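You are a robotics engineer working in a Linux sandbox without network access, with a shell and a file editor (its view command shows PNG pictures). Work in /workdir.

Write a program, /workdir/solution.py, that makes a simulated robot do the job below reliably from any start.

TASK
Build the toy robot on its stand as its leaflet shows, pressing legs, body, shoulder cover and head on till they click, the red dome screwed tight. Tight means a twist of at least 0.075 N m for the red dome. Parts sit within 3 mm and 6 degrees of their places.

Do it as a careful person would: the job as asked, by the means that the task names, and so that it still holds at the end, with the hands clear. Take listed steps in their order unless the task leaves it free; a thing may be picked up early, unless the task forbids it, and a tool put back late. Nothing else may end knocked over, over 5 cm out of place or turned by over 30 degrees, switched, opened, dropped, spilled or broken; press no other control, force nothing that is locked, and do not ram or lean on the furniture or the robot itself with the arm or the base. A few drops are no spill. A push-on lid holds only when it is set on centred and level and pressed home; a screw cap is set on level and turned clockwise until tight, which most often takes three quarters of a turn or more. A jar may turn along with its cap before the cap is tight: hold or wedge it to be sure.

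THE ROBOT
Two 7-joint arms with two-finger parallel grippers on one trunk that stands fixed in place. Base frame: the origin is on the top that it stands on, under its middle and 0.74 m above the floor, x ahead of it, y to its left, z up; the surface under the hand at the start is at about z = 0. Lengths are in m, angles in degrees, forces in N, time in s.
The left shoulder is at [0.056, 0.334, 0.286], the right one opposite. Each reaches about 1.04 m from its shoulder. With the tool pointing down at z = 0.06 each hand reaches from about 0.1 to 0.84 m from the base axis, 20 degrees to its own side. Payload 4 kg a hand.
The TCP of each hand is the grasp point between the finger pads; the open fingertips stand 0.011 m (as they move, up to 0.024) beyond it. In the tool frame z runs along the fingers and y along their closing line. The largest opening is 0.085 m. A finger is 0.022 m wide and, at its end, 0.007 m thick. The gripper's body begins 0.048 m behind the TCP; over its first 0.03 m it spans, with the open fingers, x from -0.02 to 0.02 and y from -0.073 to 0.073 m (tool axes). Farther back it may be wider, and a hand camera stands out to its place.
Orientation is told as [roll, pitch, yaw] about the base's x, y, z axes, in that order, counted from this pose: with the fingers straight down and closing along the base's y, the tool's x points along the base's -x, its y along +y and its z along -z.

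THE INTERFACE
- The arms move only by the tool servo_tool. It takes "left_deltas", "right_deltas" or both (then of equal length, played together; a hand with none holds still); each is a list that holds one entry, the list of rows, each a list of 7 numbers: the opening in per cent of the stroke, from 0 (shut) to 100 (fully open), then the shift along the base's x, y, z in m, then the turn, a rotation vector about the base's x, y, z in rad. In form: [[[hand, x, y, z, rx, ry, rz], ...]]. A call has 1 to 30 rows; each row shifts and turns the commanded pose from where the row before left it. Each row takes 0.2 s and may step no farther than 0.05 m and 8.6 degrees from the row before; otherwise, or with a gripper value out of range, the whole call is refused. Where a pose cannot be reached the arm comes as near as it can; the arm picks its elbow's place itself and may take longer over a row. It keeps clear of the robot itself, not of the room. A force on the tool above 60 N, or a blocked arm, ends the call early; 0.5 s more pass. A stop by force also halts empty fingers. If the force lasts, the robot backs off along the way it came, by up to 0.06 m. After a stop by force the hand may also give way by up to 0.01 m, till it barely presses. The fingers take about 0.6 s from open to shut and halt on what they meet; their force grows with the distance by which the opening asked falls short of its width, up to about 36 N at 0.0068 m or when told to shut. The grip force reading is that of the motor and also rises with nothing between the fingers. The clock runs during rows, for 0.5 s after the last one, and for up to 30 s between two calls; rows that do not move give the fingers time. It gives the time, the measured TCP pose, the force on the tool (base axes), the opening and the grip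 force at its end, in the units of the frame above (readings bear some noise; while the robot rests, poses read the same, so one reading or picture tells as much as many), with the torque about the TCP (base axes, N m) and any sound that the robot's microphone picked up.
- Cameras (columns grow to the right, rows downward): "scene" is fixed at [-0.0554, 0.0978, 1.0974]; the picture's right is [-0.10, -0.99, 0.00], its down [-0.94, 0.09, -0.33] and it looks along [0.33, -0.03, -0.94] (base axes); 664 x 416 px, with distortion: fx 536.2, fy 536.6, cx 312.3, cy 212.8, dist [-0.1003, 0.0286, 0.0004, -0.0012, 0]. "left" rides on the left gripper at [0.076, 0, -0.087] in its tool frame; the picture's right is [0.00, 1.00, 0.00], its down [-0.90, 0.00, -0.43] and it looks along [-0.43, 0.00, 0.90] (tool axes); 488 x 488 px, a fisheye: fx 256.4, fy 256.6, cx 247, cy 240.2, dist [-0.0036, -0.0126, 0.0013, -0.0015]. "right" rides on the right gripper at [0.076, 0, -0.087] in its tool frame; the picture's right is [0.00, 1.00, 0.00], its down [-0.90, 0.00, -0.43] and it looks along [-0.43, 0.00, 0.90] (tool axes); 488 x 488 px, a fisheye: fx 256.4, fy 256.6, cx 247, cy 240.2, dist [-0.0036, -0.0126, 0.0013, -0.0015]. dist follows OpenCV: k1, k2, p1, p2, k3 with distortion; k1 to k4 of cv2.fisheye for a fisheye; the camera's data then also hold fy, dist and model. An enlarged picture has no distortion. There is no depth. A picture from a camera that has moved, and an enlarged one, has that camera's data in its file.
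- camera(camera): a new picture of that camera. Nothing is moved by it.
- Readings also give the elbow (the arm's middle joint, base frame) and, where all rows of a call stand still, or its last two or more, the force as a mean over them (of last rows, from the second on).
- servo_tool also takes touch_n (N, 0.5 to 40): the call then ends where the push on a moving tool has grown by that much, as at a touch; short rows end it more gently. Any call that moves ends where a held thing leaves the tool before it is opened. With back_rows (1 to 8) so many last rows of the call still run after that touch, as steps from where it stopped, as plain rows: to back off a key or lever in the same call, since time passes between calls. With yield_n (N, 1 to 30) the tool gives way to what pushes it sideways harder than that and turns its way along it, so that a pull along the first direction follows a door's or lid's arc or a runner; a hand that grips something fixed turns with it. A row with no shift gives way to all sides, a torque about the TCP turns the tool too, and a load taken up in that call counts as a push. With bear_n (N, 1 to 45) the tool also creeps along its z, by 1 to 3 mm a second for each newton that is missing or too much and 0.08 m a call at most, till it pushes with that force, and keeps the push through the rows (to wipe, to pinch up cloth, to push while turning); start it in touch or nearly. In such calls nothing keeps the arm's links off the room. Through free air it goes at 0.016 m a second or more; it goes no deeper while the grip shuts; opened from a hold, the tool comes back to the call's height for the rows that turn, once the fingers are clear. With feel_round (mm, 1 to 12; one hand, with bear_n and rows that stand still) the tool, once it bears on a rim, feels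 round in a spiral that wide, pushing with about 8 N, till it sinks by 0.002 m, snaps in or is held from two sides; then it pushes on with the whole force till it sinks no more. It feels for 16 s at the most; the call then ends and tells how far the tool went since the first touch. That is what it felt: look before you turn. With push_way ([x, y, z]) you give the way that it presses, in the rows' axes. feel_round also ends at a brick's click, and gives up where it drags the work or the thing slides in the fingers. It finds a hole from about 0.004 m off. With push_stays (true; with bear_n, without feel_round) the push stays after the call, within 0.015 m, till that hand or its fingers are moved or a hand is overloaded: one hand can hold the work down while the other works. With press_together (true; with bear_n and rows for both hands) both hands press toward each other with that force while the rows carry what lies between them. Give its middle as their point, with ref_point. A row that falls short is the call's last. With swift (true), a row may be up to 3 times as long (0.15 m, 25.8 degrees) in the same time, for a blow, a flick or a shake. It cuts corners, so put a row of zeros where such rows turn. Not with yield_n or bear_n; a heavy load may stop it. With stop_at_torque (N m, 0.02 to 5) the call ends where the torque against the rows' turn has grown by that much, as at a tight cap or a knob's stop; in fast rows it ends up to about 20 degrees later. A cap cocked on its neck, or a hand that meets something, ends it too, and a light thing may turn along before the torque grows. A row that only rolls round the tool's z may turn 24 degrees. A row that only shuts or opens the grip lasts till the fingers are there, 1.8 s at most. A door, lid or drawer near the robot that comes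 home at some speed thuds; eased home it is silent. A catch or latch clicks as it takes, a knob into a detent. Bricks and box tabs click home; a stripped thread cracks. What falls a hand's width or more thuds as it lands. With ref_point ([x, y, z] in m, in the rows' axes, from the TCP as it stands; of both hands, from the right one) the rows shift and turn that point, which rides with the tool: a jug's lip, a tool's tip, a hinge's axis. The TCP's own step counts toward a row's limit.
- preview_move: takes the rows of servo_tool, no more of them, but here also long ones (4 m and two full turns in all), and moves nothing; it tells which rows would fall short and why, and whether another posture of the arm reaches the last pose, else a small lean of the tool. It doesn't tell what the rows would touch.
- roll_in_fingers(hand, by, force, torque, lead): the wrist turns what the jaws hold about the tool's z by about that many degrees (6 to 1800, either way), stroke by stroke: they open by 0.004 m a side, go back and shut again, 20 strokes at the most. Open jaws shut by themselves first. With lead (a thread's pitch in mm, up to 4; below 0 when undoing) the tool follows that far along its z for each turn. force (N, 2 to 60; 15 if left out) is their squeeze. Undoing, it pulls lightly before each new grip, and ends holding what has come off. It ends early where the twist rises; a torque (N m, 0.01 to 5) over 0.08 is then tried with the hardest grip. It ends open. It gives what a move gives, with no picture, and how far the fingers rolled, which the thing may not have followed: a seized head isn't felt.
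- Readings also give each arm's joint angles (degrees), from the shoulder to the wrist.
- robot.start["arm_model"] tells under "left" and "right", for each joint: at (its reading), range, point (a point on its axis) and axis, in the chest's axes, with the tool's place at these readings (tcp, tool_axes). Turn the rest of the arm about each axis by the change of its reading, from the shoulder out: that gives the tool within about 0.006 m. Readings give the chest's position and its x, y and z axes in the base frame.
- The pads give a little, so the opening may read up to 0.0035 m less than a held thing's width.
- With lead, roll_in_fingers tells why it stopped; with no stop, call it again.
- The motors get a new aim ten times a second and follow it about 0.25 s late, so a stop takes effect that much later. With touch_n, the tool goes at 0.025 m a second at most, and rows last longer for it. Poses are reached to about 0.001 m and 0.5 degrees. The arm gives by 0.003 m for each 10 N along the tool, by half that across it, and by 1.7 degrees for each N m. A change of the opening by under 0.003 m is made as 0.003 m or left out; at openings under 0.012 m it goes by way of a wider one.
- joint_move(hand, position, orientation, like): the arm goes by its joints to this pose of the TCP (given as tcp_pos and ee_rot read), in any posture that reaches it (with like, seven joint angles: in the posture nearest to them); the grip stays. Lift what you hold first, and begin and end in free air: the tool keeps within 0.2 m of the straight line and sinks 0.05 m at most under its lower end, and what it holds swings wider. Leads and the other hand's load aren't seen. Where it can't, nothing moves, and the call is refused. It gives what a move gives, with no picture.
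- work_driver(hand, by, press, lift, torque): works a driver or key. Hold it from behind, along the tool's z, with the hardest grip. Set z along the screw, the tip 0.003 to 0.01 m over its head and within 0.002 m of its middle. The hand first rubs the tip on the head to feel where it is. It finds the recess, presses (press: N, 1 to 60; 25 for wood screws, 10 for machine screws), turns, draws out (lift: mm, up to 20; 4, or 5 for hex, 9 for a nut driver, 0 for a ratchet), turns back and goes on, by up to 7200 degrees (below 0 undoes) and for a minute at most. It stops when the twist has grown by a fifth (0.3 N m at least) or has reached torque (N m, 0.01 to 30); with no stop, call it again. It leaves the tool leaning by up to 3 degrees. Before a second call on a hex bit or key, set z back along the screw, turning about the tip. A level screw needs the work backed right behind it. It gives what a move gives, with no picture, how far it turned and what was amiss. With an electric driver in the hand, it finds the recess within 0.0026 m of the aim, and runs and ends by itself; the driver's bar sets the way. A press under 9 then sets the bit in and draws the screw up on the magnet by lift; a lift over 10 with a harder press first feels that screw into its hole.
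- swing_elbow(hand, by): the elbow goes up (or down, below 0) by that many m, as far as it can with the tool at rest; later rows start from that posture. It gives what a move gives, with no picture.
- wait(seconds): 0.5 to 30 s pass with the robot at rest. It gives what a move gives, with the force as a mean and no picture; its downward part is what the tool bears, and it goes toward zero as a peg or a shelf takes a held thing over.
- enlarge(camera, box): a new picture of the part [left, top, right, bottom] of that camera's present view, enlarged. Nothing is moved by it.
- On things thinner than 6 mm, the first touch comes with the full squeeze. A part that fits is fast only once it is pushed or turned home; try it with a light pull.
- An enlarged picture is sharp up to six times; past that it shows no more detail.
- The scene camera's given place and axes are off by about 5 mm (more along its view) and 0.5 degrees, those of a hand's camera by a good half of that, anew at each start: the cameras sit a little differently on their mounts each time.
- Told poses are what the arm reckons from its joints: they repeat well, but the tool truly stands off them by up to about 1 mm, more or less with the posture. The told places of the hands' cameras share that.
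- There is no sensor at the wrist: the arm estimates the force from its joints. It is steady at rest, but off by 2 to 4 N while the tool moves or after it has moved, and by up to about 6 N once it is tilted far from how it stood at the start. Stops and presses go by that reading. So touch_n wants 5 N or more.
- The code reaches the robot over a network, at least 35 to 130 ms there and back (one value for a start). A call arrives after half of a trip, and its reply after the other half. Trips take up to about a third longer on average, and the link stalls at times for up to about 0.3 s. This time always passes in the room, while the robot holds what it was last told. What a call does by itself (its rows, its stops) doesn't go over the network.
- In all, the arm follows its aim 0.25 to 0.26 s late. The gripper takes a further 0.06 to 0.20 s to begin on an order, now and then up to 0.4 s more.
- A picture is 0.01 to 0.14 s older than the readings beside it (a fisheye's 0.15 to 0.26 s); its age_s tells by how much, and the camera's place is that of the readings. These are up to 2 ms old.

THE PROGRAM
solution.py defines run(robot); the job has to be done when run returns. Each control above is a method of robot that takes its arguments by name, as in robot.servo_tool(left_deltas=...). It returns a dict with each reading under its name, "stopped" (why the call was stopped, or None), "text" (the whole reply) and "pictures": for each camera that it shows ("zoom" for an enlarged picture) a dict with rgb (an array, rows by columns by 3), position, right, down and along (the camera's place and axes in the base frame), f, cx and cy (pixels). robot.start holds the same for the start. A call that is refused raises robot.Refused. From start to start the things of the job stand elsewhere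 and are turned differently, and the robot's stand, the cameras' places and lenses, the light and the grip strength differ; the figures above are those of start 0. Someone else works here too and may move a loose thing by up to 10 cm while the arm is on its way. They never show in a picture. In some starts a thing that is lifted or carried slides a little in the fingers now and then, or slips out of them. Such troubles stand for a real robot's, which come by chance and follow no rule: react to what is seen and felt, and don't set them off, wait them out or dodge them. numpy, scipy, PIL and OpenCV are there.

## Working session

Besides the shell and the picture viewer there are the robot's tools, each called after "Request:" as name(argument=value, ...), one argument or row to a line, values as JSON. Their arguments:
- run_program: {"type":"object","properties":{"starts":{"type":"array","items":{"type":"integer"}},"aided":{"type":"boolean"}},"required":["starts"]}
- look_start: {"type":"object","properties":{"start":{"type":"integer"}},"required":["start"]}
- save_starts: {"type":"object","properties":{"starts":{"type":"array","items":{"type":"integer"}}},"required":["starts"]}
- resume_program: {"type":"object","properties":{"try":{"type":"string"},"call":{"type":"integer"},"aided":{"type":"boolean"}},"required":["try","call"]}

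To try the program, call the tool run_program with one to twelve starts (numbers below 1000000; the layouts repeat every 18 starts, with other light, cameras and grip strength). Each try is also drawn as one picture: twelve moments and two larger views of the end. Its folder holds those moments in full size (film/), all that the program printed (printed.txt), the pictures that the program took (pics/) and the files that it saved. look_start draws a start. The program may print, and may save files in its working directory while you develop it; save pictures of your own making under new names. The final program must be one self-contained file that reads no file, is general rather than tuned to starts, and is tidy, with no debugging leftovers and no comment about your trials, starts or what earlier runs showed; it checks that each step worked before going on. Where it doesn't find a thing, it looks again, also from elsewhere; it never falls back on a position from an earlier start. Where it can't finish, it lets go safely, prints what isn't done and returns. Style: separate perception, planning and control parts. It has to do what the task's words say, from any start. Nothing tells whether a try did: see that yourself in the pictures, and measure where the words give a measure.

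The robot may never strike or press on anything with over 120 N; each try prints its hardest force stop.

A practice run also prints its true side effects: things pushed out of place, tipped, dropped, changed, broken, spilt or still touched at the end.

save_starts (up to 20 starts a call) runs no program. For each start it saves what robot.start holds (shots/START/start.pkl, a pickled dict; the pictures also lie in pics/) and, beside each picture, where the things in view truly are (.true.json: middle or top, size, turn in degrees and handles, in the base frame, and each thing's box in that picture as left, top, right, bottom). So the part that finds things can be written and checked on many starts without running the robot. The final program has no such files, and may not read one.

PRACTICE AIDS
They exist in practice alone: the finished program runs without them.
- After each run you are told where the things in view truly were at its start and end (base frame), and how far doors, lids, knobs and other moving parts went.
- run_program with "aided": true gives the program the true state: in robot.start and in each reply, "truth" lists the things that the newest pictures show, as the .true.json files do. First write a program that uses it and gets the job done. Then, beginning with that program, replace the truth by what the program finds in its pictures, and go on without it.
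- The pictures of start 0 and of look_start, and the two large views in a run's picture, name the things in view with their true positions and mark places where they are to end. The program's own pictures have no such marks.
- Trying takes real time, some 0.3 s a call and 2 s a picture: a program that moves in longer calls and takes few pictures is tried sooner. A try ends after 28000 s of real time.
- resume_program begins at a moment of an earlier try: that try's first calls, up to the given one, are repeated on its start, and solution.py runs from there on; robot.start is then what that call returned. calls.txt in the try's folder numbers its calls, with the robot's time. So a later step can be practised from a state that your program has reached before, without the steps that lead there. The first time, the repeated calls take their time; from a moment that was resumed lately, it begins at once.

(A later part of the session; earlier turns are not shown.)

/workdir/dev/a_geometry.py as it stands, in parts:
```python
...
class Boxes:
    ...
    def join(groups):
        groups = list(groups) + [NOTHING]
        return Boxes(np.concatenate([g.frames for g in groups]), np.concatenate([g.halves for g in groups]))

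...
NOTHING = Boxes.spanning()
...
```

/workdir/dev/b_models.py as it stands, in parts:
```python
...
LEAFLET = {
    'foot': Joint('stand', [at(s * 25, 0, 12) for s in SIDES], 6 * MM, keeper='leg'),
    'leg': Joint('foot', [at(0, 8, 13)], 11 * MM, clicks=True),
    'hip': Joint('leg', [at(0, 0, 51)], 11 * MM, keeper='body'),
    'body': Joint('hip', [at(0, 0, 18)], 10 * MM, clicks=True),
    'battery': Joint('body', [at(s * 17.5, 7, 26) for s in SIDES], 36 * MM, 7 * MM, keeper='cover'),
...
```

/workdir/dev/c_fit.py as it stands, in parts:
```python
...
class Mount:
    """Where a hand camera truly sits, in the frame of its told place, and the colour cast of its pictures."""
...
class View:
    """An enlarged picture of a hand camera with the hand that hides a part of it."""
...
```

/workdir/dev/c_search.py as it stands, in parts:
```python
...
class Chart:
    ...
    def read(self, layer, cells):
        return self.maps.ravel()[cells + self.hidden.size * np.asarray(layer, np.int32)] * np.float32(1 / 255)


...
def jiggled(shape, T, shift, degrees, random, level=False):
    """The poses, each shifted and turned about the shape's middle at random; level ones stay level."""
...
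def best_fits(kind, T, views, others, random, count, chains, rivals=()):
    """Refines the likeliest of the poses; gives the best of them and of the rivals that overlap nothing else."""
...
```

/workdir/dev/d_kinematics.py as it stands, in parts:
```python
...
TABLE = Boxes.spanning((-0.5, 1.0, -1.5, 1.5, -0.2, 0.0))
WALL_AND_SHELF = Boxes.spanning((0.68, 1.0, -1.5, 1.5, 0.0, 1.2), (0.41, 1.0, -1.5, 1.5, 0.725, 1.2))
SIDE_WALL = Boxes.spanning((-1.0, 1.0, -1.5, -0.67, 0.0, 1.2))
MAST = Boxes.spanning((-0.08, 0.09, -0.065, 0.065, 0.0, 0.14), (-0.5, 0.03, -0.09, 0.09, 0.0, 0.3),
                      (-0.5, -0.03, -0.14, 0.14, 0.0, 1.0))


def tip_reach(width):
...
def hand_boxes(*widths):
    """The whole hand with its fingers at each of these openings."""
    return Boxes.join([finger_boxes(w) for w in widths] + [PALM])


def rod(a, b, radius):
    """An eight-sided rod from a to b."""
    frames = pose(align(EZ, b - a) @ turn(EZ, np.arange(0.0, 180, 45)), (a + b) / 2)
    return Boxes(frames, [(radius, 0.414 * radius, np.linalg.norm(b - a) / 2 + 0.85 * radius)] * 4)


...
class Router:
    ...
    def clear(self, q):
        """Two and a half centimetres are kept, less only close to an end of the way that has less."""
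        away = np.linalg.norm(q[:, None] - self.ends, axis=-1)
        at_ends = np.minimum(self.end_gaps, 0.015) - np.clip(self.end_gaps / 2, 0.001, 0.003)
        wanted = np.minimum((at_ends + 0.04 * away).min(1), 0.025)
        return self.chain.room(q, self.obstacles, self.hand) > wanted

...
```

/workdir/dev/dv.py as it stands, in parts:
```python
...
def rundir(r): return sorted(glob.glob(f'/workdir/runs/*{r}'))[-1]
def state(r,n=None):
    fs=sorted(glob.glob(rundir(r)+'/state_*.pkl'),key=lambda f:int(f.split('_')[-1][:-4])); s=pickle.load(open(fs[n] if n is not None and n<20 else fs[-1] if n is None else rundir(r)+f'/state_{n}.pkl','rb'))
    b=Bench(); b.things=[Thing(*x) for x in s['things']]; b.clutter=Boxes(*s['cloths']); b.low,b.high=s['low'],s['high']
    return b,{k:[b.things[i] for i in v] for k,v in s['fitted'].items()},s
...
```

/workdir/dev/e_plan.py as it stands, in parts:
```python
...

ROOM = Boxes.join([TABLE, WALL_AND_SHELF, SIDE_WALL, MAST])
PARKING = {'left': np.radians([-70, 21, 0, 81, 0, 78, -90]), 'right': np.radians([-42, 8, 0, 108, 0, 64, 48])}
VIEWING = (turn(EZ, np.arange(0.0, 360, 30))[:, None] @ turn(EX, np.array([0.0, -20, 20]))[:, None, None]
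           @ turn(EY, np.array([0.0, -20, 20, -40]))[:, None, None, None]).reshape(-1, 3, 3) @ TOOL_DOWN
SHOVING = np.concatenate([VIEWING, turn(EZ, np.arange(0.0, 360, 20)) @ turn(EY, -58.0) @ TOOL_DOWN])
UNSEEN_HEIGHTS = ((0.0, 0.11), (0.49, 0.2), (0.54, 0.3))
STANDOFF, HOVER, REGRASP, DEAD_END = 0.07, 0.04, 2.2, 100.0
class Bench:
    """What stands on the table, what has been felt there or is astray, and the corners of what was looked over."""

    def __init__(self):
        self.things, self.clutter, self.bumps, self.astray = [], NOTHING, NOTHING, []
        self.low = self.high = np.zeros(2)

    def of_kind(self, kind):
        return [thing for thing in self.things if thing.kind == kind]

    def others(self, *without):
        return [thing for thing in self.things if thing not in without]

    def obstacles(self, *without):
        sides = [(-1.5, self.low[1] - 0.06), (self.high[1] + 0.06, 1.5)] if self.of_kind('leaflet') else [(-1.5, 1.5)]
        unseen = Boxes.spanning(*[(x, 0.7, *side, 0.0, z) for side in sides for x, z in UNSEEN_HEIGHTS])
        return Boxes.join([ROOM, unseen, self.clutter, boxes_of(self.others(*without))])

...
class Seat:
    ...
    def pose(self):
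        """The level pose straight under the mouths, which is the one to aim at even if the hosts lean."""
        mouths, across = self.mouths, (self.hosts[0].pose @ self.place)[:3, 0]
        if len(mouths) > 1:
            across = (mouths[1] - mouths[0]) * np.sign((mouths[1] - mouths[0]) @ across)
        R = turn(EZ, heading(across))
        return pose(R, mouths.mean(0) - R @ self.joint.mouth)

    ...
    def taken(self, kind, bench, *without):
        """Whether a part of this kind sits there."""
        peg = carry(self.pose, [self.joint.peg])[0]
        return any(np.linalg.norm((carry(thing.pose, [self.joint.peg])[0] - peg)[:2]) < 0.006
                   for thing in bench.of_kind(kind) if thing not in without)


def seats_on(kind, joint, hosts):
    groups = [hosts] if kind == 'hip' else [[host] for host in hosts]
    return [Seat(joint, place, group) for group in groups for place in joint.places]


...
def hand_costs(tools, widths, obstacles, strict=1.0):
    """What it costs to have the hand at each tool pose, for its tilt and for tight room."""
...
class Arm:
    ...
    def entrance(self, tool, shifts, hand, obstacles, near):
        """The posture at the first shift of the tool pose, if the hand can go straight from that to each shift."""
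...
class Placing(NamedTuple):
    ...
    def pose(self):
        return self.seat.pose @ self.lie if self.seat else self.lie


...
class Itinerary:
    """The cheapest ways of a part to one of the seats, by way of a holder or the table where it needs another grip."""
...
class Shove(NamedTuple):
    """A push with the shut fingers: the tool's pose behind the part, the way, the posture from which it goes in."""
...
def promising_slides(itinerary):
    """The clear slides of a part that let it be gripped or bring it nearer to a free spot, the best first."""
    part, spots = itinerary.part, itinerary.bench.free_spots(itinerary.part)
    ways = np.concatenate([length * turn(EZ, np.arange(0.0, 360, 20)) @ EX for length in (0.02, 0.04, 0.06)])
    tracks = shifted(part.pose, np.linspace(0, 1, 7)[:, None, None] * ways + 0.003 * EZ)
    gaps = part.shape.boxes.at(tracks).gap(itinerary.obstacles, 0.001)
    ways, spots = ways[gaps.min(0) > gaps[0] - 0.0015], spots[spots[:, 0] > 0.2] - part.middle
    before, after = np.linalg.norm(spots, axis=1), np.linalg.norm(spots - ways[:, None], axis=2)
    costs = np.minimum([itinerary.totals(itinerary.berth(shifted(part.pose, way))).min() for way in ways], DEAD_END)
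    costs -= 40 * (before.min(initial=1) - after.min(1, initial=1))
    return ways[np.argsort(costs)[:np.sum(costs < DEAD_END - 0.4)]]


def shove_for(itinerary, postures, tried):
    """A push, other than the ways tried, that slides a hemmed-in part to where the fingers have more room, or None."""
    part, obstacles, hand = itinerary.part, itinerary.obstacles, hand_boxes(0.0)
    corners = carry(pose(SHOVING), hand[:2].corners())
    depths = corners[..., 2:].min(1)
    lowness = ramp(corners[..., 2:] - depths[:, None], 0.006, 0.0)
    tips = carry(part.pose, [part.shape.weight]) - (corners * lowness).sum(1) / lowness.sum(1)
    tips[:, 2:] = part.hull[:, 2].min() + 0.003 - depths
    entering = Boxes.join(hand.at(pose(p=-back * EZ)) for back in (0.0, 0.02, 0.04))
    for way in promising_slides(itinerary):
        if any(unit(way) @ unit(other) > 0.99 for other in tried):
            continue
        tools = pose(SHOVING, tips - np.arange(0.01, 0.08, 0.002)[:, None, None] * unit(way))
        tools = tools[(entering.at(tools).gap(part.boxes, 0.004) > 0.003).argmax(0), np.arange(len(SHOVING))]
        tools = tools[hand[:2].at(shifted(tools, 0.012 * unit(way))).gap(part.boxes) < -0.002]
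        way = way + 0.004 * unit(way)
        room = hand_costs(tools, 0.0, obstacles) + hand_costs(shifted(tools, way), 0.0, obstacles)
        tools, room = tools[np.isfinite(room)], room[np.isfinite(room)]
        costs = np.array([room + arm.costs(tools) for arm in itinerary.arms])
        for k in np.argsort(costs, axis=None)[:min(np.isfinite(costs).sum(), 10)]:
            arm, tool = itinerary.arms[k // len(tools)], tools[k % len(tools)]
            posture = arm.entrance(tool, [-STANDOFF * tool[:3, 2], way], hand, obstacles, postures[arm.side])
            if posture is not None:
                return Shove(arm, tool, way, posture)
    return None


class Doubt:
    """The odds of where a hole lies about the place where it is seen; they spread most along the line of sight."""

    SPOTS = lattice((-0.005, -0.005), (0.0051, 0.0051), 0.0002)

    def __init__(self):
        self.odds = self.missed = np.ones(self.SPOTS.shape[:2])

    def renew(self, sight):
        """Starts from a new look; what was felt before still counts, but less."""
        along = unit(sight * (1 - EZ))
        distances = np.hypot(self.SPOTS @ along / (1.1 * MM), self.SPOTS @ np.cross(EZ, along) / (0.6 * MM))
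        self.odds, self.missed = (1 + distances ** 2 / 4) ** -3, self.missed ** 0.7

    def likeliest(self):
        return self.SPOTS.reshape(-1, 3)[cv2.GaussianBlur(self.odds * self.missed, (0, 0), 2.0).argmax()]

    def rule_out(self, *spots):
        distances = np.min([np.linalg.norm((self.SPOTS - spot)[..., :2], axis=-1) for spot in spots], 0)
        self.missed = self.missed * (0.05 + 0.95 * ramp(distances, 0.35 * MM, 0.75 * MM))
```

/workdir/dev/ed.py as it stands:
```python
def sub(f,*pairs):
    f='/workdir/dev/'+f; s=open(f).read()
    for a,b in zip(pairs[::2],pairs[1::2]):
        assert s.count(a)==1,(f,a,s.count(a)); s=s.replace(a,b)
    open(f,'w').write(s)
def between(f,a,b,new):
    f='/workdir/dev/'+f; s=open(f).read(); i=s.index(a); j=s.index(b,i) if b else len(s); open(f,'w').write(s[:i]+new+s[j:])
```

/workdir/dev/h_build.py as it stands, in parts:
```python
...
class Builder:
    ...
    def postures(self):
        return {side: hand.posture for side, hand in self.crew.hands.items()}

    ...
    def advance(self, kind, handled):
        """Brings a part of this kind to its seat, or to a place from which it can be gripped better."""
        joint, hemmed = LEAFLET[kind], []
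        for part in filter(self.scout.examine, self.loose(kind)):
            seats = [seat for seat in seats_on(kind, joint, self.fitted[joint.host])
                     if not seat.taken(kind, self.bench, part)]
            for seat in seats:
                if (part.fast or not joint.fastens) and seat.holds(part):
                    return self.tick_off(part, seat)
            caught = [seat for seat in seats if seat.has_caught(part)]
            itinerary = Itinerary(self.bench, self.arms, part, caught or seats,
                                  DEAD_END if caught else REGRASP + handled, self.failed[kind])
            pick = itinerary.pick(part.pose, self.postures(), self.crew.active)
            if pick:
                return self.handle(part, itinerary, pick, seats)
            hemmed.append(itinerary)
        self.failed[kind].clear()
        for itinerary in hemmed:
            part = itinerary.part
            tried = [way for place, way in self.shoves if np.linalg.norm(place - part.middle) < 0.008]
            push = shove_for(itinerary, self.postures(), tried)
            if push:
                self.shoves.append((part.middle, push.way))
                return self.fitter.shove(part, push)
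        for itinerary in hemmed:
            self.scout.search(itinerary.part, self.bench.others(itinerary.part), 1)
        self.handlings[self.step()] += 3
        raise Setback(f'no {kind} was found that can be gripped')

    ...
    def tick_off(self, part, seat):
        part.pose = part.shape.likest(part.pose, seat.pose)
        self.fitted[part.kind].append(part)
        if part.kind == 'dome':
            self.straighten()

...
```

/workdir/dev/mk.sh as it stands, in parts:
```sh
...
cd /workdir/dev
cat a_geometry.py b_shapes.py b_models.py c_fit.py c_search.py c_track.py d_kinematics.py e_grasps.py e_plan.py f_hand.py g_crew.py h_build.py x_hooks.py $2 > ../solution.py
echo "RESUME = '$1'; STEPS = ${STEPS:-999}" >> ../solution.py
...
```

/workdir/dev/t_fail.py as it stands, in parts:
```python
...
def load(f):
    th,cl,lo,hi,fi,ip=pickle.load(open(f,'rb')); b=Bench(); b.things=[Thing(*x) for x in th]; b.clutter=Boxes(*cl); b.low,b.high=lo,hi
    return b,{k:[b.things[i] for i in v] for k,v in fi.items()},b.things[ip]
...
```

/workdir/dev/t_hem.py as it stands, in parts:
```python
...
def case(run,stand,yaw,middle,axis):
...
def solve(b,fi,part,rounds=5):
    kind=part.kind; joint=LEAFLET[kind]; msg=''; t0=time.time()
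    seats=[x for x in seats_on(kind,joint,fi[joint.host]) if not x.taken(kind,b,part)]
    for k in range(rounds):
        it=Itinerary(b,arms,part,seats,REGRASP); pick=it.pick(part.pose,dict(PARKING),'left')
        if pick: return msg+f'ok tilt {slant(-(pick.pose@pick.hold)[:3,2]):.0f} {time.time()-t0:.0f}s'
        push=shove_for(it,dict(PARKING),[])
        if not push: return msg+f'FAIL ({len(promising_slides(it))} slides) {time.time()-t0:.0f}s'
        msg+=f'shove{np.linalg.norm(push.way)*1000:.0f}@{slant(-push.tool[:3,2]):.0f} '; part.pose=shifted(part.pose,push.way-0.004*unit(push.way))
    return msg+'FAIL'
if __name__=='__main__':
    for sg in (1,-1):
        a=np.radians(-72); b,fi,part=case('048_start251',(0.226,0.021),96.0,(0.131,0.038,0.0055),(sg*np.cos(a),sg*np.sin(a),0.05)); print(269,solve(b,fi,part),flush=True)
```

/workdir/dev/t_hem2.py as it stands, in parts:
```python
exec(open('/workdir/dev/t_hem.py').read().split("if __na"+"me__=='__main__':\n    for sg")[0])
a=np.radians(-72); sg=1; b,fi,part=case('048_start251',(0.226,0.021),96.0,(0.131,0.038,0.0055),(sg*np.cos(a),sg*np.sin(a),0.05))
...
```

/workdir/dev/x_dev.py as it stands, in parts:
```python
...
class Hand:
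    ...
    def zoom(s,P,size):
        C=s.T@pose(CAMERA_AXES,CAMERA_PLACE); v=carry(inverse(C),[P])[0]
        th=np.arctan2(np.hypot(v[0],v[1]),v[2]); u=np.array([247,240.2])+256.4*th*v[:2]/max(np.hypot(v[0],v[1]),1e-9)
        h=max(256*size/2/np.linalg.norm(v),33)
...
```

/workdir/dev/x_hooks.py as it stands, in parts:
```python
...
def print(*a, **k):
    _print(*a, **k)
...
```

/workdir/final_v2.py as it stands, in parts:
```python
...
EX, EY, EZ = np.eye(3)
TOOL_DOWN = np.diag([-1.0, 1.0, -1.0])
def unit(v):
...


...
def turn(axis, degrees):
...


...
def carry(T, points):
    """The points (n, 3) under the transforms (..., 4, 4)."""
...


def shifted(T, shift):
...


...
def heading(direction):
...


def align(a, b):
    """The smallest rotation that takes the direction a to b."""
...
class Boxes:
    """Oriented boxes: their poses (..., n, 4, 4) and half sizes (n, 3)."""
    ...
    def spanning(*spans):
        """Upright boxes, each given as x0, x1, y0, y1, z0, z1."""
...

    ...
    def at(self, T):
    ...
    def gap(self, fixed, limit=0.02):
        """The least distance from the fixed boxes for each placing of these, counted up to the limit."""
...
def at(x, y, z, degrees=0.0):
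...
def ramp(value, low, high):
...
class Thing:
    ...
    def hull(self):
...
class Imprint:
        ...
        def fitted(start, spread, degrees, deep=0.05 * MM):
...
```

View /workdir/pics/m2.png

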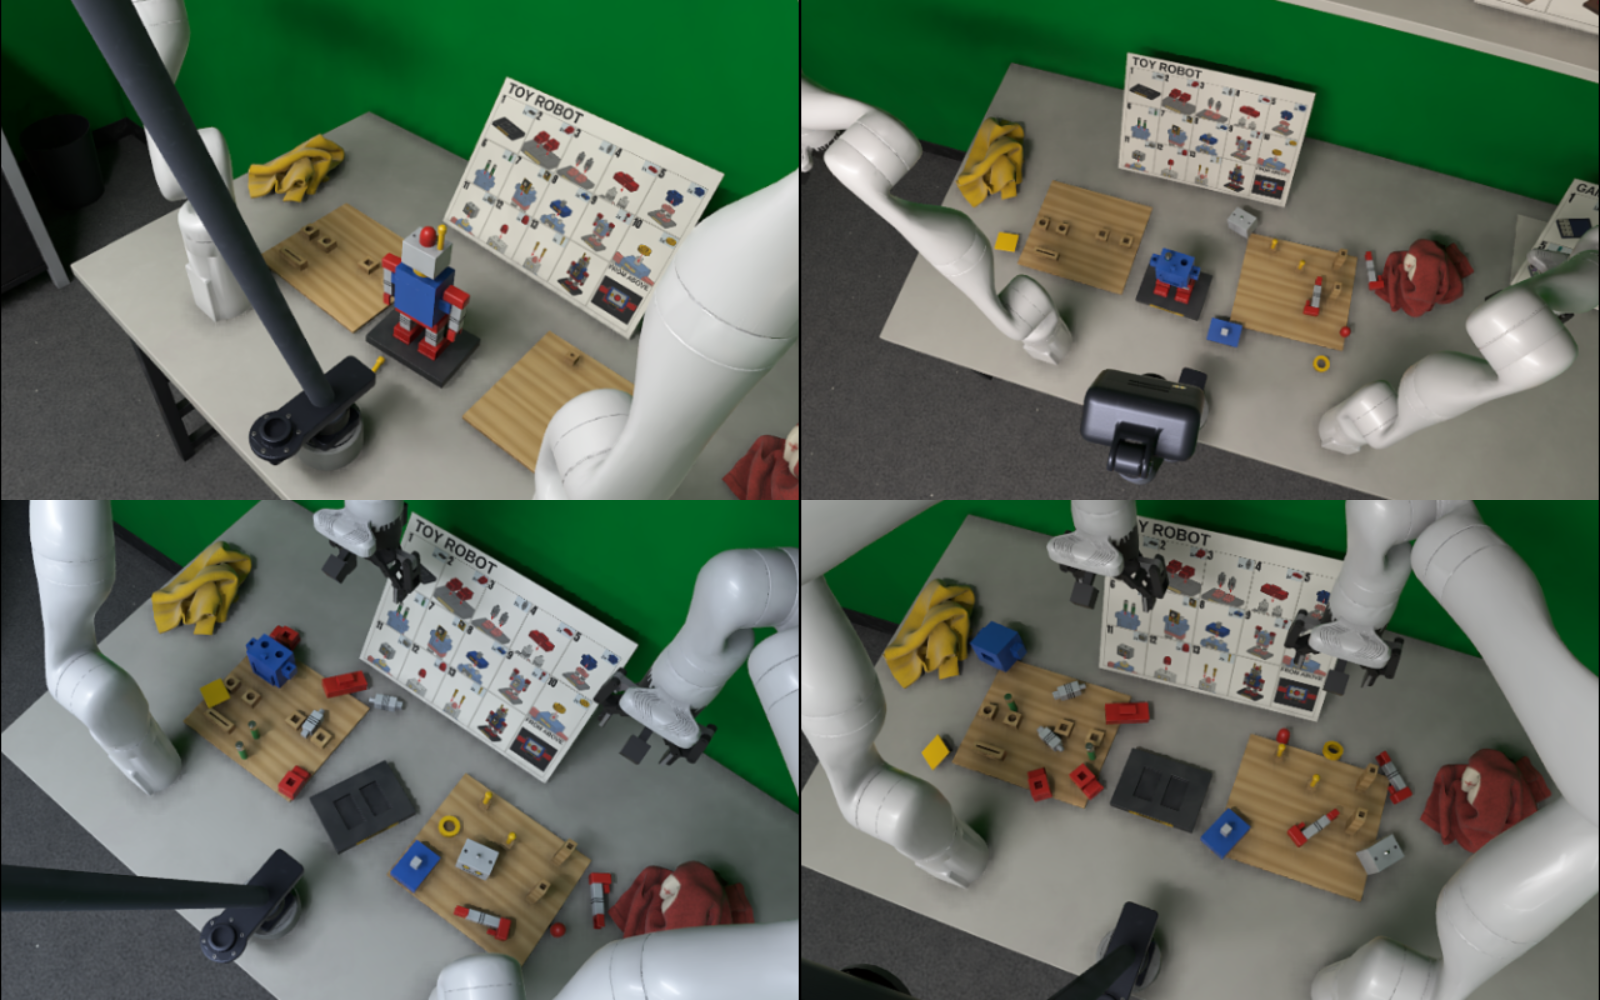

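```bash
cd /workdir/dev; cat > t_mast.py <<'E'
import pickle,cv2,numpy as np,glob,json
ims=[]
for k in (0,3):
    p=pickle.load(open(f'/workdir/shots/{k}/start.pkl','rb'))['pictures']['scene']
    R=np.array([p['right'],p['down'],p['along']]); K=np.array([[p['f'],0,p['cx']],[0,p.get('fy',p['f']),p['cy']],[0,0,1]]); S=6
    def pr(P): return cv2.projectPoints((np.array(P,float)-p['position'])@R.T,np.zeros(3),np.zeros(3),K,np.array(p['dist'],float))[0][:,0]
    im=cv2.resize(np.ascontiguousarray(p['rgb'][...,::-1]),None,fx=S,fy=S,interpolation=cv2.INTER_CUBIC); im=np.uint8(255*(im/255)**0.6)
    def poly(P,c): cv2.polylines(im,[np.int32((pr(P)+.5)*S)],True,c,1)
    poly([(.09,.065,.14),(.09,-.065,.14),(-.08,-.065,.14),(-.08,.065,.14)],(0,0,255))
    poly([(.08,.03,.11),(.08,-.03,.11),(-.08,-.03,.11),(-.08,.03,.11)],(0,255,255))
    a=np.linspace(0,6.28,40); poly(np.c_[.05*np.cos(a),.05*np.sin(a),0*a],(0,255,0))
    c=np.int32(pr([(0.02,0,0.05)])[0]*S); im=np.pad(im,((0,500),(0,0),(0,0))); ims.append(im[c[1]-350:c[1]+250,c[0]-380:c[0]+380])
d='/workdir/runs/051_start269'; C=[l.split() for l in open(d+'/calls.txt') if l.split()[0].isdigit()]; E=[int(c[0]) for c in C if c[3]=='enlarge']
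zs=sorted(glob.glob(d+'/pics/*zoom.png'),key=lambda p:int(p.split('/')[-1].split('_')[0]))
best=[]
for f in zs:
    j=json.load(open(f[:-3]+'json')); R=np.array([j['right'],j['down'],j['along']]); v=R@(np.array([0.04,0,0.08])-j['position'])
    if v[2]>0:
        u=v[:2]/v[2]*j['f']+[j['cx'],j['cy']]; h=cv2.imread(f).shape[0]
        if 0.15*h<u.min() and u.max()<0.85*h: best.append((f,j))
print(len(best),[np.round(j['position'],2).tolist() for f,j in best])
row=[]
for f,j in best[::max(1,len(best)//3)][:3]:
    im=cv2.imread(f); s=506/im.shape[0]; im=np.uint8(255*(cv2.resize(im,(506,506))/255)**0.6); R=np.array([j['right'],j['down'],j['along']])
    def pr(P): v=(np.array(P,float)-j['position'])@R.T; return np.int32((v[:,:2]/v[:,2:]*j['f']+[j['cx'],j['cy']])*s)
    a=np.linspace(0,6.28,40)
    for P,c in (([(.09,.065,.14),(.09,-.065,.14),(-.08,-.065,.14),(-.08,.065,.14)],(0,0,255)),([(.08,.03,.11),(.08,-.03,.11),(-.08,-.03,.11),(-.08,.03,.11)],(0,255,255)),(np.c_[.05*np.cos(a),.05*np.sin(a),0*a],(0,255,0))): cv2.polylines(im,[pr(P)],True,c,1)
    row.append(im)
top=np.hstack(ims); bot=np.zeros((506,top.shape[1],3),np.uint8)
if row: r=np.hstack(row); bot[:,:r.shape[1]]=r
cv2.imwrite('/workdir/pics/m.png',np.vstack([top,bot]))
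E
python3 t_mast.py
cat > t_hem3.py <<'E'
exec(open('/workdir/dev/t_hem.py').read().split("if __na"+"me__=='__main__':\n    for sg")[0])
a=np.radians(-72); sg=1; b,fi,part=case('048_start251',(0.226,0.021),96.0,(0.131,0.038,0.0055),(sg*np.cos(a),sg*np.sin(a),0.05))
seats=[x for x in seats_on('antenna',LEAFLET['antenna'],fi['head']) if not x.taken('antenna',b,part)]
it=Itinerary(b,arms,part,seats,REGRASP)
src=open('e_plan.py').read(); src=src[src.index('def shove_for'):src.index('class Doubt')]
src=src.replace("        tools, room = tools[np.isf","        n0=len(tools); n1=np.isfinite(hand_costs(tools,0.0,obstacles)).sum()\n        tools, room = tools[np.isf").replace("        for k in np.argsort(costs","        print(way*1000,n0,n1,len(tools),np.isfinite(costs).sum(1))\n        for k in np.argsort(costs")
exec(src); print(shove_for(it,dict(PARKING),[]))
E
python3 t_hem3.py
```

```text
4 [[0.15, -0.11, 0.36], [0.29, 0.03, 0.35], [0.42, 0.04, 0.41], [0.32, 0.01, 0.38]]
was [227.2  21.6   9.4] 95.79670501531217
[ 32.  -55.4   0. ] 73 1 0 [0 0]
[ 11.1 -63.    0. ] 89 1 0 [0 0]
[-11.1 -63.    0. ] 48 1 0 [0 0]
[ 22.  -38.1   0. ] 73 1 0 [0 0]
[  7.6 -43.3   0. ] 89 1 0 [0 0]
[ -7.6 -43.3   0. ] 48 1 0 [0 0]
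[-32.  -55.4   0. ] 84 0 0 [0 0]
[ 12.  -20.8   0. ] 73 1 0 [0 0]
[ 18.4 -15.4   0. ] 69 0 0 [0 0]
[  4.2 -23.6   0. ] 89 1 0 [0 0]
[-22.  -38.1   0. ] 84 0 0 [0 0]
[22.6 -8.2  0. ] 99 0 0 [0 0]
[ -4.2 -23.6   0. ] 48 1 0 [0 0]
NoneTraceback (most recent call last):
  File "/workdir/dev/t_mast.py", line 29, in <module>
    top=np.hstack(ims); bot=np.zeros((506,top.shape[1],3),np.uint8)
    return _nx.concatenate(arrs, 1, dtype=dtype, casting=casting)
           ~~~~~~~~~~~~~~~^^^^^^^^^^^^^^^^^^^^^^^^^^^^^^^^^^^^^^^
ValueError: all the input array dimensions except for the concatenation axis must match exactly, but along dimension 0, the array at index 0 has size 600 and the array at index 1 has size 443
```

View /workdir/pics/m.png

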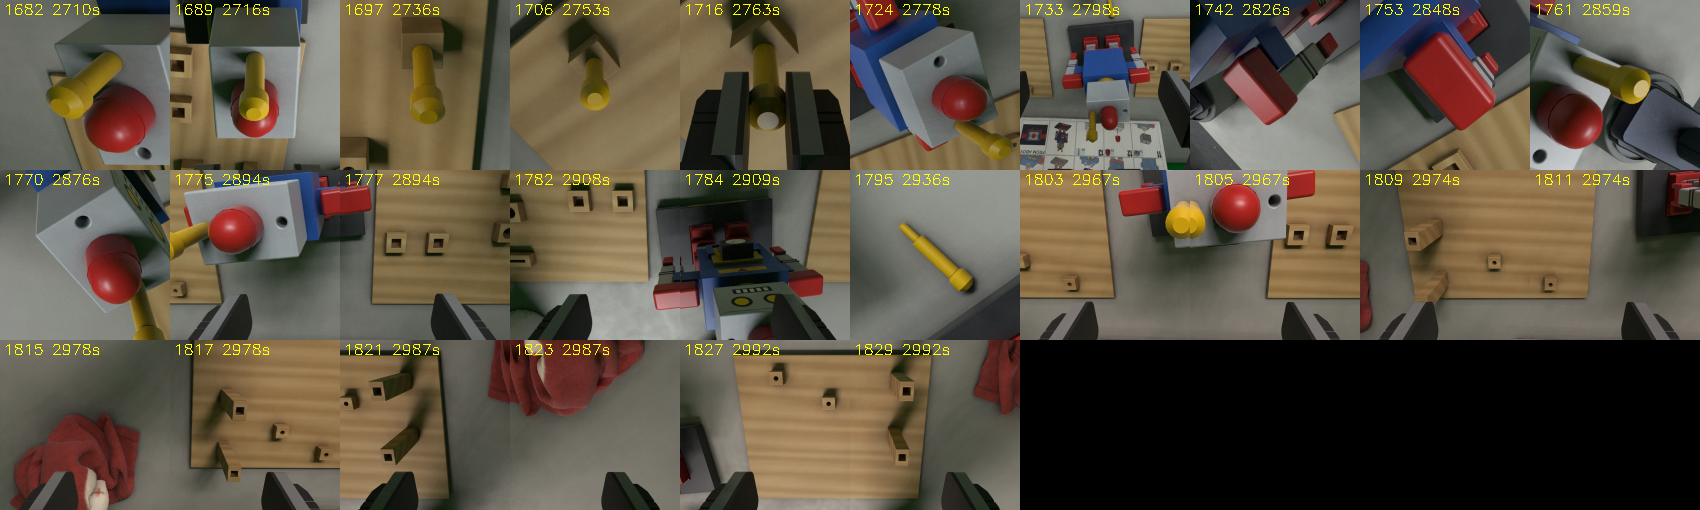

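```bash
cd /workdir/dev; sed -i 's/np.pad(im,((0,500),(0,0),(0,0)))/np.pad(im,((0,900),(0,0),(0,0)))/; s/best\[::max(1,len(best)\/\/3)\]\[:3\]/[best[0],best[1],best[3]]/' t_mast.py; python3 t_mast.py
```

```text
4 [[0.15, -0.11, 0.36], [0.29, 0.03, 0.35], [0.42, 0.04, 0.41], [0.32, 0.01, 0.38]]
```

View /workdir/pics/m.png

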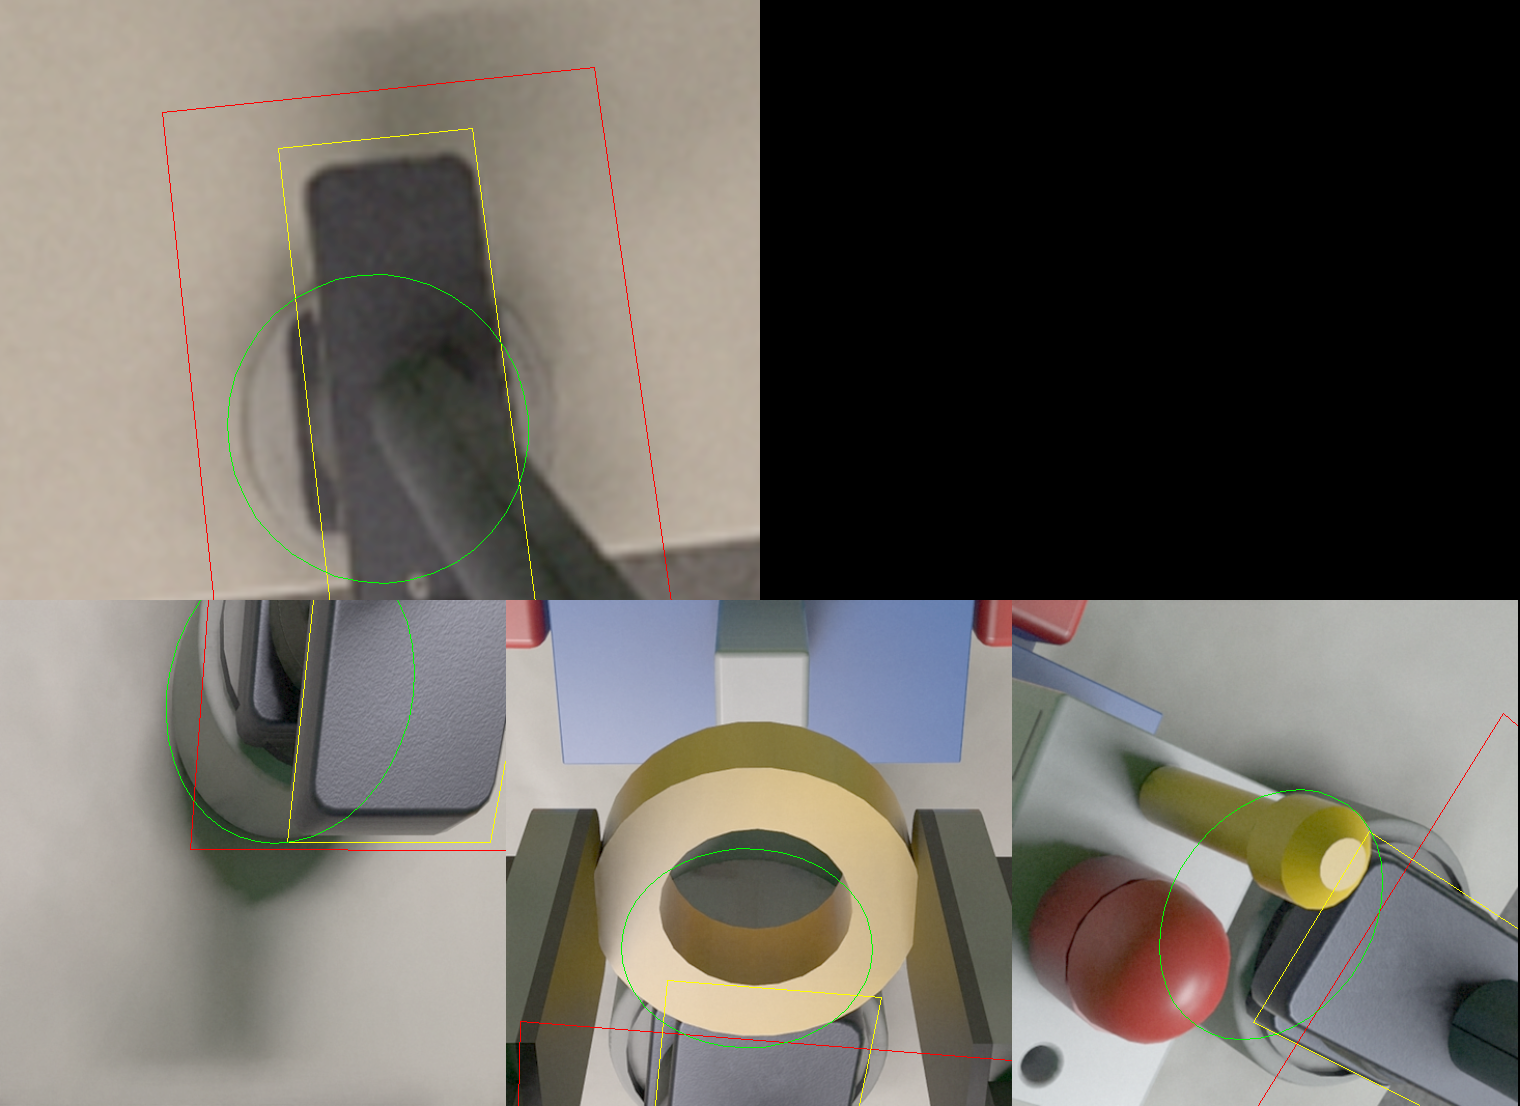

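```bash
cd /workdir; cat > solution.py <<'E'
import numpy as np
def run(robot):
    p=np.array(robot.start['right_tcp_pos'])
    for yaw in (0,90):
        for name,start,step in (('x',(0.17,0.0,0.03),(-0.01,0,0)),('y',(0.05,-0.17,0.03),(0,0.01,0)),('y2',(0.11,-0.12,0.03),(0,0.012,0))):
            rows=[[0,*(np.array(start)+(0,0,0.2)-p),0,0,np.radians(yaw)],[0,0,0,-0.2,0,0,0]]+[[0,*step,0,0,0]]*11
            r=robot.preview_move(right_deltas=[[[float(v) for v in x] for x in rows]])
            print(yaw,name,start,r['text'][:420].replace('\n',' '))
    raise SystemError('probe only')
E
cd dev; cat > t_264.py <<'E'
exec(open('/workdir/dev/t_hem.py').read().split("if __na"+"me__=='__main__':\n    for sg")[0])
import json,os
d='/workdir/runs/051_start264'; C=[l.split() for l in open(d+'/calls.txt') if l.split()[0].isdigit()]; E=[int(c[0]) for c in C if c[3]=='enlarge']
zs=sorted(glob.glob(d+'/pics/*zoom.png'),key=lambda p:int(p.split('/')[-1].split('_')[0]))
b,fi,part=case('048_start246',(0.362,0.55),-152.0,(0.29,0.57,0.012),(1,0,0))
m=Mount(); m.doubt=0.001
def V(lo,hi):
    out=[]
    for n,f in zip(E,zs):
        if lo<=n<=hi:
            j=json.load(open(f[:-3]+'json')); j['rgb']=cv2.imread(f)[...,::-1].copy(); out.append(View({k:np.array(v) if isinstance(v,list) else v for k,v in j.items()},m,NOTHING))
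    return out
print(' '.join(f'{c[0]}{c[3][0]}' for c in C if 2222<int(c[0])<2282))
res=[]
for lo,hi in ((2225,2233),(2270,2280)):
    vs=V(lo,hi); T=jiggled(part.shape,np.repeat(part.pose[None],60000,0),0.025,120,np.random.default_rng(0))
    f=best_fits('antenna',T,vs,b.others(part),np.random.default_rng(0),1,100)[0]; print(len(vs),f.middle*1000,f.pose[:3,2]*100,f.share); res.append(f.pose)
pickle.dump(res,open('/tmp/p264.pkl','wb'))
E
python3 t_264.py
```

```text
was [363.2 549.5  10. ] -152.2641932989776
2223j 2224w 2225e 2226j 2227j 2228w 2229e 2230j 2231j 2232s 2233w 2234e 2235s 2236s 2237w 2238e 2239s 2240w 2241e 2242s 2243s 2244s 2245s 2246s 2247s 2248s 2249s 2250j 2251w 2252e 2253j 2254w 2255e 2256j 2257s 2258w 2259e 2260s 2261s 2262w 2263e 2264s 2265w 2266e 2267s 2268s 2269s 2270s 2271s 2272s 2273s 2274s 2275j 2276w 2277e 2278j 2279j 2280j 2281w
2 [260.2 552.3  13.6] [83.2 31.3 45.8] 0.44078710278445715
1 [259.9 546.1  16.6] [89.1 14.2 43.1] 0.7056627078344643
```

Request:
run_program(
  starts=[0],
  aided=true,
)

```text
start 0: the program crashed; ended at 0 s after 6 calls; force stops 0; side effects: none; picture: runs/052_start0/film.png
truly, at the start (base frame, m): robot stand middle [0.259, 0.104, 0.009], turned -91.0 degrees; robot foot middle [0.194, 0.225, 0.018], turned -91.0 degrees; robot foot middle [0.305, 0.355, 0.021], turned 111.0 degrees; robot hip block middle [0.389, 0.227, 0.023], turned -87.0 degrees; green battery middle [0.464, 0.215, 0.025], turned -154.0 degrees; green battery middle [0.212, 0.322, 0.034], turned 119.0 degrees; robot chest panel middle [0.251, 0.517, 0.009], turned -172.0 degrees; robot arm middle [0.33, -0.204, 0.02], turned -85.0 degrees; robot arm middle [0.433, -0.328, 0.013], turned 111.0 degrees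; robot collar middle [0.187, -0.258, 0.005], turned -131.0 degrees; robot antenna middle [0.418, -0.087, 0.037], turned -87.0 degrees; robot antenna middle [0.387, -0.159, 0.037], turned -87.0 degrees; robot leg middle [0.287, 0.299, 0.02], turned 11.0 degrees; robot leg middle [0.335, 0.5, 0.012], turned 62.0 degrees; robot body middle [0.453, 0.392, 0.03], turned -108.0 degrees; robot shoulder cover middle [0.189, -0.034, 0.025], turned -88.0 degrees
truly, at the end (base frame, m): robot stand middle [0.259, 0.104, 0.009], turned -91.0 degrees; robot foot middle [0.194, 0.225, 0.018], turned -91.0 degrees; robot foot middle [0.305, 0.355, 0.021], turned 111.0 degrees; robot hip block middle [0.389, 0.227, 0.023], turned -87.0 degrees; green battery middle [0.464, 0.215, 0.025], turned -154.0 degrees; green battery middle [0.212, 0.322, 0.034], turned 119.0 degrees; robot chest panel middle [0.251, 0.517, 0.009], turned -172.0 degrees; robot arm middle [0.33, -0.204, 0.02], turned -85.0 degrees; robot arm middle [0.433, -0.328, 0.013], turned 111.0 degrees; robot collar middle [0.187, -0.258, 0.005], turned -131.0 degrees; robot antenna middle [0.418, -0.087, 0.037], turned -87.0 degrees; robot antenna middle [0.387, -0.159, 0.037], turned -87.0 degrees; robot leg middle [0.287, 0.299, 0.02], turned 11.0 degrees; robot leg middle [0.335, 0.5, 0.012], turned 62.0 degrees; robot body middle [0.453, 0.392, 0.03], turned -108.0 degrees; robot shoulder cover middle [0.189, -0.034, 0.025], turned -88.0 degrees
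0 x (0.17, 0.0, 0.03) right hand would fall short: row 9, 10, 11, 12, 13 (row 9: the arm would meet the robot's body; short by 0.008 m and 0.0 degrees; no clear posture reaches the last pose from here; it does with the tool turned by [-30.0, 0.0, 0.0] degrees about the base axes)
0 y (0.05, -0.17, 0.03) right hand would fall short: row 2, 3, 4, 5, 6, 7, 8, 9, 11, 12, 13 (row 2: joint 4 at its end (1 is at the shoulder); short by 0.119 m and 0.0 degrees; no clear posture reaches the last pose from here)
0 y2 (0.11, -0.12, 0.03) right hand would fall short: row 2 (row 2: joint 4 at its end (1 is at the shoulder); short by 0.031 m and 0.0 degrees; another posture of the arm reaches the last pose)
90 x (0.17, 0.0, 0.03) right hand would fall short: row 9, 10, 11, 12, 13 (row 9: the arm would meet the robot's body; short by 0.011 m and 0.0 degrees; no clear posture reaches the last pose from here)
90 y (0.05, -0.17, 0.03) right hand would fall short: row 2, 3, 4, 5, 6, 7, 8, 9, 13 (row 2: joint 4, 7 at its end (1 is at the shoulder); short by 0.129 m and 0.0 degrees; no clear posture reaches the last pose from here)
90 y2 (0.11, -0.12, 0.03) right hand would fall short: row 2, 12 (row 2: joint 4 at its end (1 is at the shoulder); short by 0.031 m and 0.0 degrees; another posture of the arm reaches the last pose)
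Traceback (most recent call last):
  File "solution.py", line 9, in run
    raise SystemError('probe only')
SystemError: probe only
```

```bash
cd /workdir; cp final_v2.py solution.py; cd dev; python3 - <<'E'
exec(open('ed.py').read())
sub('e_plan.py',
'''ROOM = Boxes.join([TABLE, WALL_AND_SHELF, SIDE_WALL, MAST])
''',
'''ROOM = Boxes.join([TABLE, WALL_AND_SHELF, SIDE_WALL, MAST])
BARE_ROOM = Boxes.join([TABLE, WALL_AND_SHELF, SIDE_WALL, MAST[2:], MAST_PLATE, rod(0 * EZ, 0.25 * EZ, 0.058)])
''',
'''SHOVING = np.concatenate([VIEWING, turn(EZ, np.arange(0.0, 360, 20)) @ turn(EY, -58.0) @ TOOL_DOWN])
''',
'''SHOVING = np.array([turn(EZ, yaw) @ turn(EX, roll) @ turn(EY, pitch) @ TOOL_DOWN for yaw in np.arange(0.0, 360, 15)
                    for roll in (0.0, -18, 18, -36, 36) for pitch in (0.0, -18, 18, -36, 36, -54, -68)
                    if abs(roll) + abs(pitch) < 73])
''',
'''    """What stands on the table, what has been felt there or is astray, and the corners of what was looked over."""
''',
'''    """What stands on the table, what has been felt there or is astray, and the corners of what was looked over.

    The mast is given a wide berth unless a part cannot be reached that way.
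    """
''',
'''        self.low = self.high = np.zeros(2)
''',
'''        self.low, self.high, self.room = np.zeros(2), np.zeros(2), ROOM
''',
"Boxes.join([ROOM, unseen,","Boxes.join([self.room, unseen,",
'''    """The clear slides of a part that let it be gripped or bring it nearer to a free spot, the best first."""''',
'''    """The clear slides of a part; first come those that let it be gripped or bring it nearer to a free spot."""''',
"    return ways[np.argsort(costs)[:np.sum(costs < DEAD_END - 0.4)]]","    return ways[np.argsort(costs)]",
)
between('e_plan.py','def shove_for','class Doubt','''def pushing_tools(part, bearing, obstacles):
    """The tool poses, clear of the obstacles, in which the shut fingertips stand just behind a part."""
    hand, way = hand_boxes(0.0), turn(EZ, bearing) @ EX
    corners = carry(pose(SHOVING), hand[:2].corners())
    depths = corners[..., 2:].min(1)
    lowness = ramp(corners[..., 2:] - depths[:, None], 0.006, 0.0)
    tips = carry(part.pose, [part.shape.weight]) - (corners * lowness).sum(1) / lowness.sum(1)
    tips[:, 2:] = part.hull[:, 2].min() + 0.003 - depths
    entering = Boxes.join(hand.at(pose(p=-back * EZ)) for back in (0.0, 0.02, 0.04))
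    tools, near = pose(SHOVING, tips - 0.01 * way), np.ones(len(SHOVING), bool)
    for _ in range(30):
        near[near] = entering.at(tools[near]).gap(part.boxes, 0.004) < 0.003
        tools[near] = shifted(tools[near], -0.0025 * way)
    tools = tools[~near & (hand[:2].at(shifted(tools, 0.012 * way)).gap(part.boxes) < -0.002)]
    return tools[np.isfinite(hand_costs(tools, 0.0, obstacles))]


def shove_for(itinerary, postures, tried):
    """A push, other than the ways tried, that slides a hemmed-in part to where the fingers have more room, or None."""
    part, obstacles = itinerary.part, itinerary.obstacles
    behind = functools.cache(lambda bearing: pushing_tools(part, bearing, obstacles))
    for way in promising_slides(itinerary):
        if any(unit(way) @ unit(other) > 0.99 for other in tried):
            continue
        tools, way = behind(round(heading(way))), way + 0.004 * unit(way)
        room = hand_costs(tools, 0.0, obstacles) + hand_costs(shifted(tools, way), 0.0, obstacles)
        tools, room = tools[np.isfinite(room)], room[np.isfinite(room)]
        costs = np.array([room + arm.costs(tools) for arm in itinerary.arms])
        for k in np.argsort(costs, axis=None)[:min(np.isfinite(costs).sum(), 20)]:
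            arm, tool = itinerary.arms[k // len(tools)], tools[k % len(tools)]
            posture = arm.entrance(tool, [-STANDOFF * tool[:3, 2], way], hand_boxes(0.0), obstacles, postures[arm.side])
            if posture is not None:
                return Shove(arm, tool, way, posture)
    return None


''')
sub('d_kinematics.py',
'''                      (-0.5, -0.03, -0.14, 0.14, 0.0, 1.0))
''','''                      (-0.5, -0.03, -0.14, 0.14, 0.0, 1.0))
MAST_PLATE = Boxes.spanning((-0.13, 0.076, -0.032, 0.032, 0.06, 0.128))
''')
sub('h_build.py',
'''        self.failed[kind].clear()
''','''        self.failed[kind].clear()
        if hemmed and self.bench.room is ROOM:
            self.bench.room = BARE_ROOM
            return self.advance(kind, handled)
''',
'''        self.fitted[part.kind].append(part)
''','''        self.fitted[part.kind].append(part)
        self.bench.room = ROOM
''')
E
python3 - <<'E'
s=open('t_hem.py').read(); s=s[:s.index("if __name__=='__main__':")]
s=s.replace("    for k in range(rounds):","    b.room=BARE_ROOM\n    for k in range(rounds):")
s+='''if __name__=='__main__':
    if sys.argv[1]=='a':
      for sg in (1,-1):
        a=np.radians(-72); b,fi,part=case('048_start251',(0.226,0.021),96.0,(0.131,0.038,0.0055),(sg*np.cos(a),sg*np.sin(a),0.05)); print(269,solve(b,fi,part),part.middle*1000,flush=True)
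    else:
      for T in pickle.load(open('/tmp/p264.pkl','rb')):
        b,fi,part=case('048_start246',(0.362,0.55),-152.0,(0.29,0.57,0.012),(1,0,0)); part.pose=T; print(264,part.hull[:,2].min()*1000,solve(b,fi,part),part.middle*1000,flush=True)
      for n in sorted(int(f.split('_')[-1][:-4]) for f in glob.glob(rundir('048_start252')+'/state_*.pkl')):
        b,fi,s=state('048_start252',n)
        if len(fi['battery'])==1: break
      print(fi['stand'][0].middle); part=[t for t in b.of_kind('battery') if t not in fi['battery']][0]; a=np.radians(-13); R=align(EZ,np.array([np.cos(a),np.sin(a),0])); part.pose=pose(R,np.array([0.041,0.058,0.007])-R@part.shape.middle)
      print(270,solve(b,fi,part),part.middle*1000)
'''
open('t_hem.py','w').write(s)
E
(timeout 400 python3 t_hem.py a > /tmp/a.txt 2>&1 &); timeout 400 python3 t_hem.py b; cat /tmp/a.txt
```

```text
was [363.2 549.5  10. ] -152.2641932989776
264 -0.7543365632526515 FAIL (34 slides) 34s [260.2 552.3  13.6]
was [363.2 549.5  10. ] -152.2641932989776
264 2.2435778256832015 ok tilt 34 2s [259.9 546.1  16.6]
[0.3 0.1 0. ]
270 FAIL (29 slides) 26s [41. 58.  7.]
was [227.2  21.6   9.4] 95.79670501531217
269 shove24@18 FAIL (38 slides) 49s [141.   20.7   5.5]
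```

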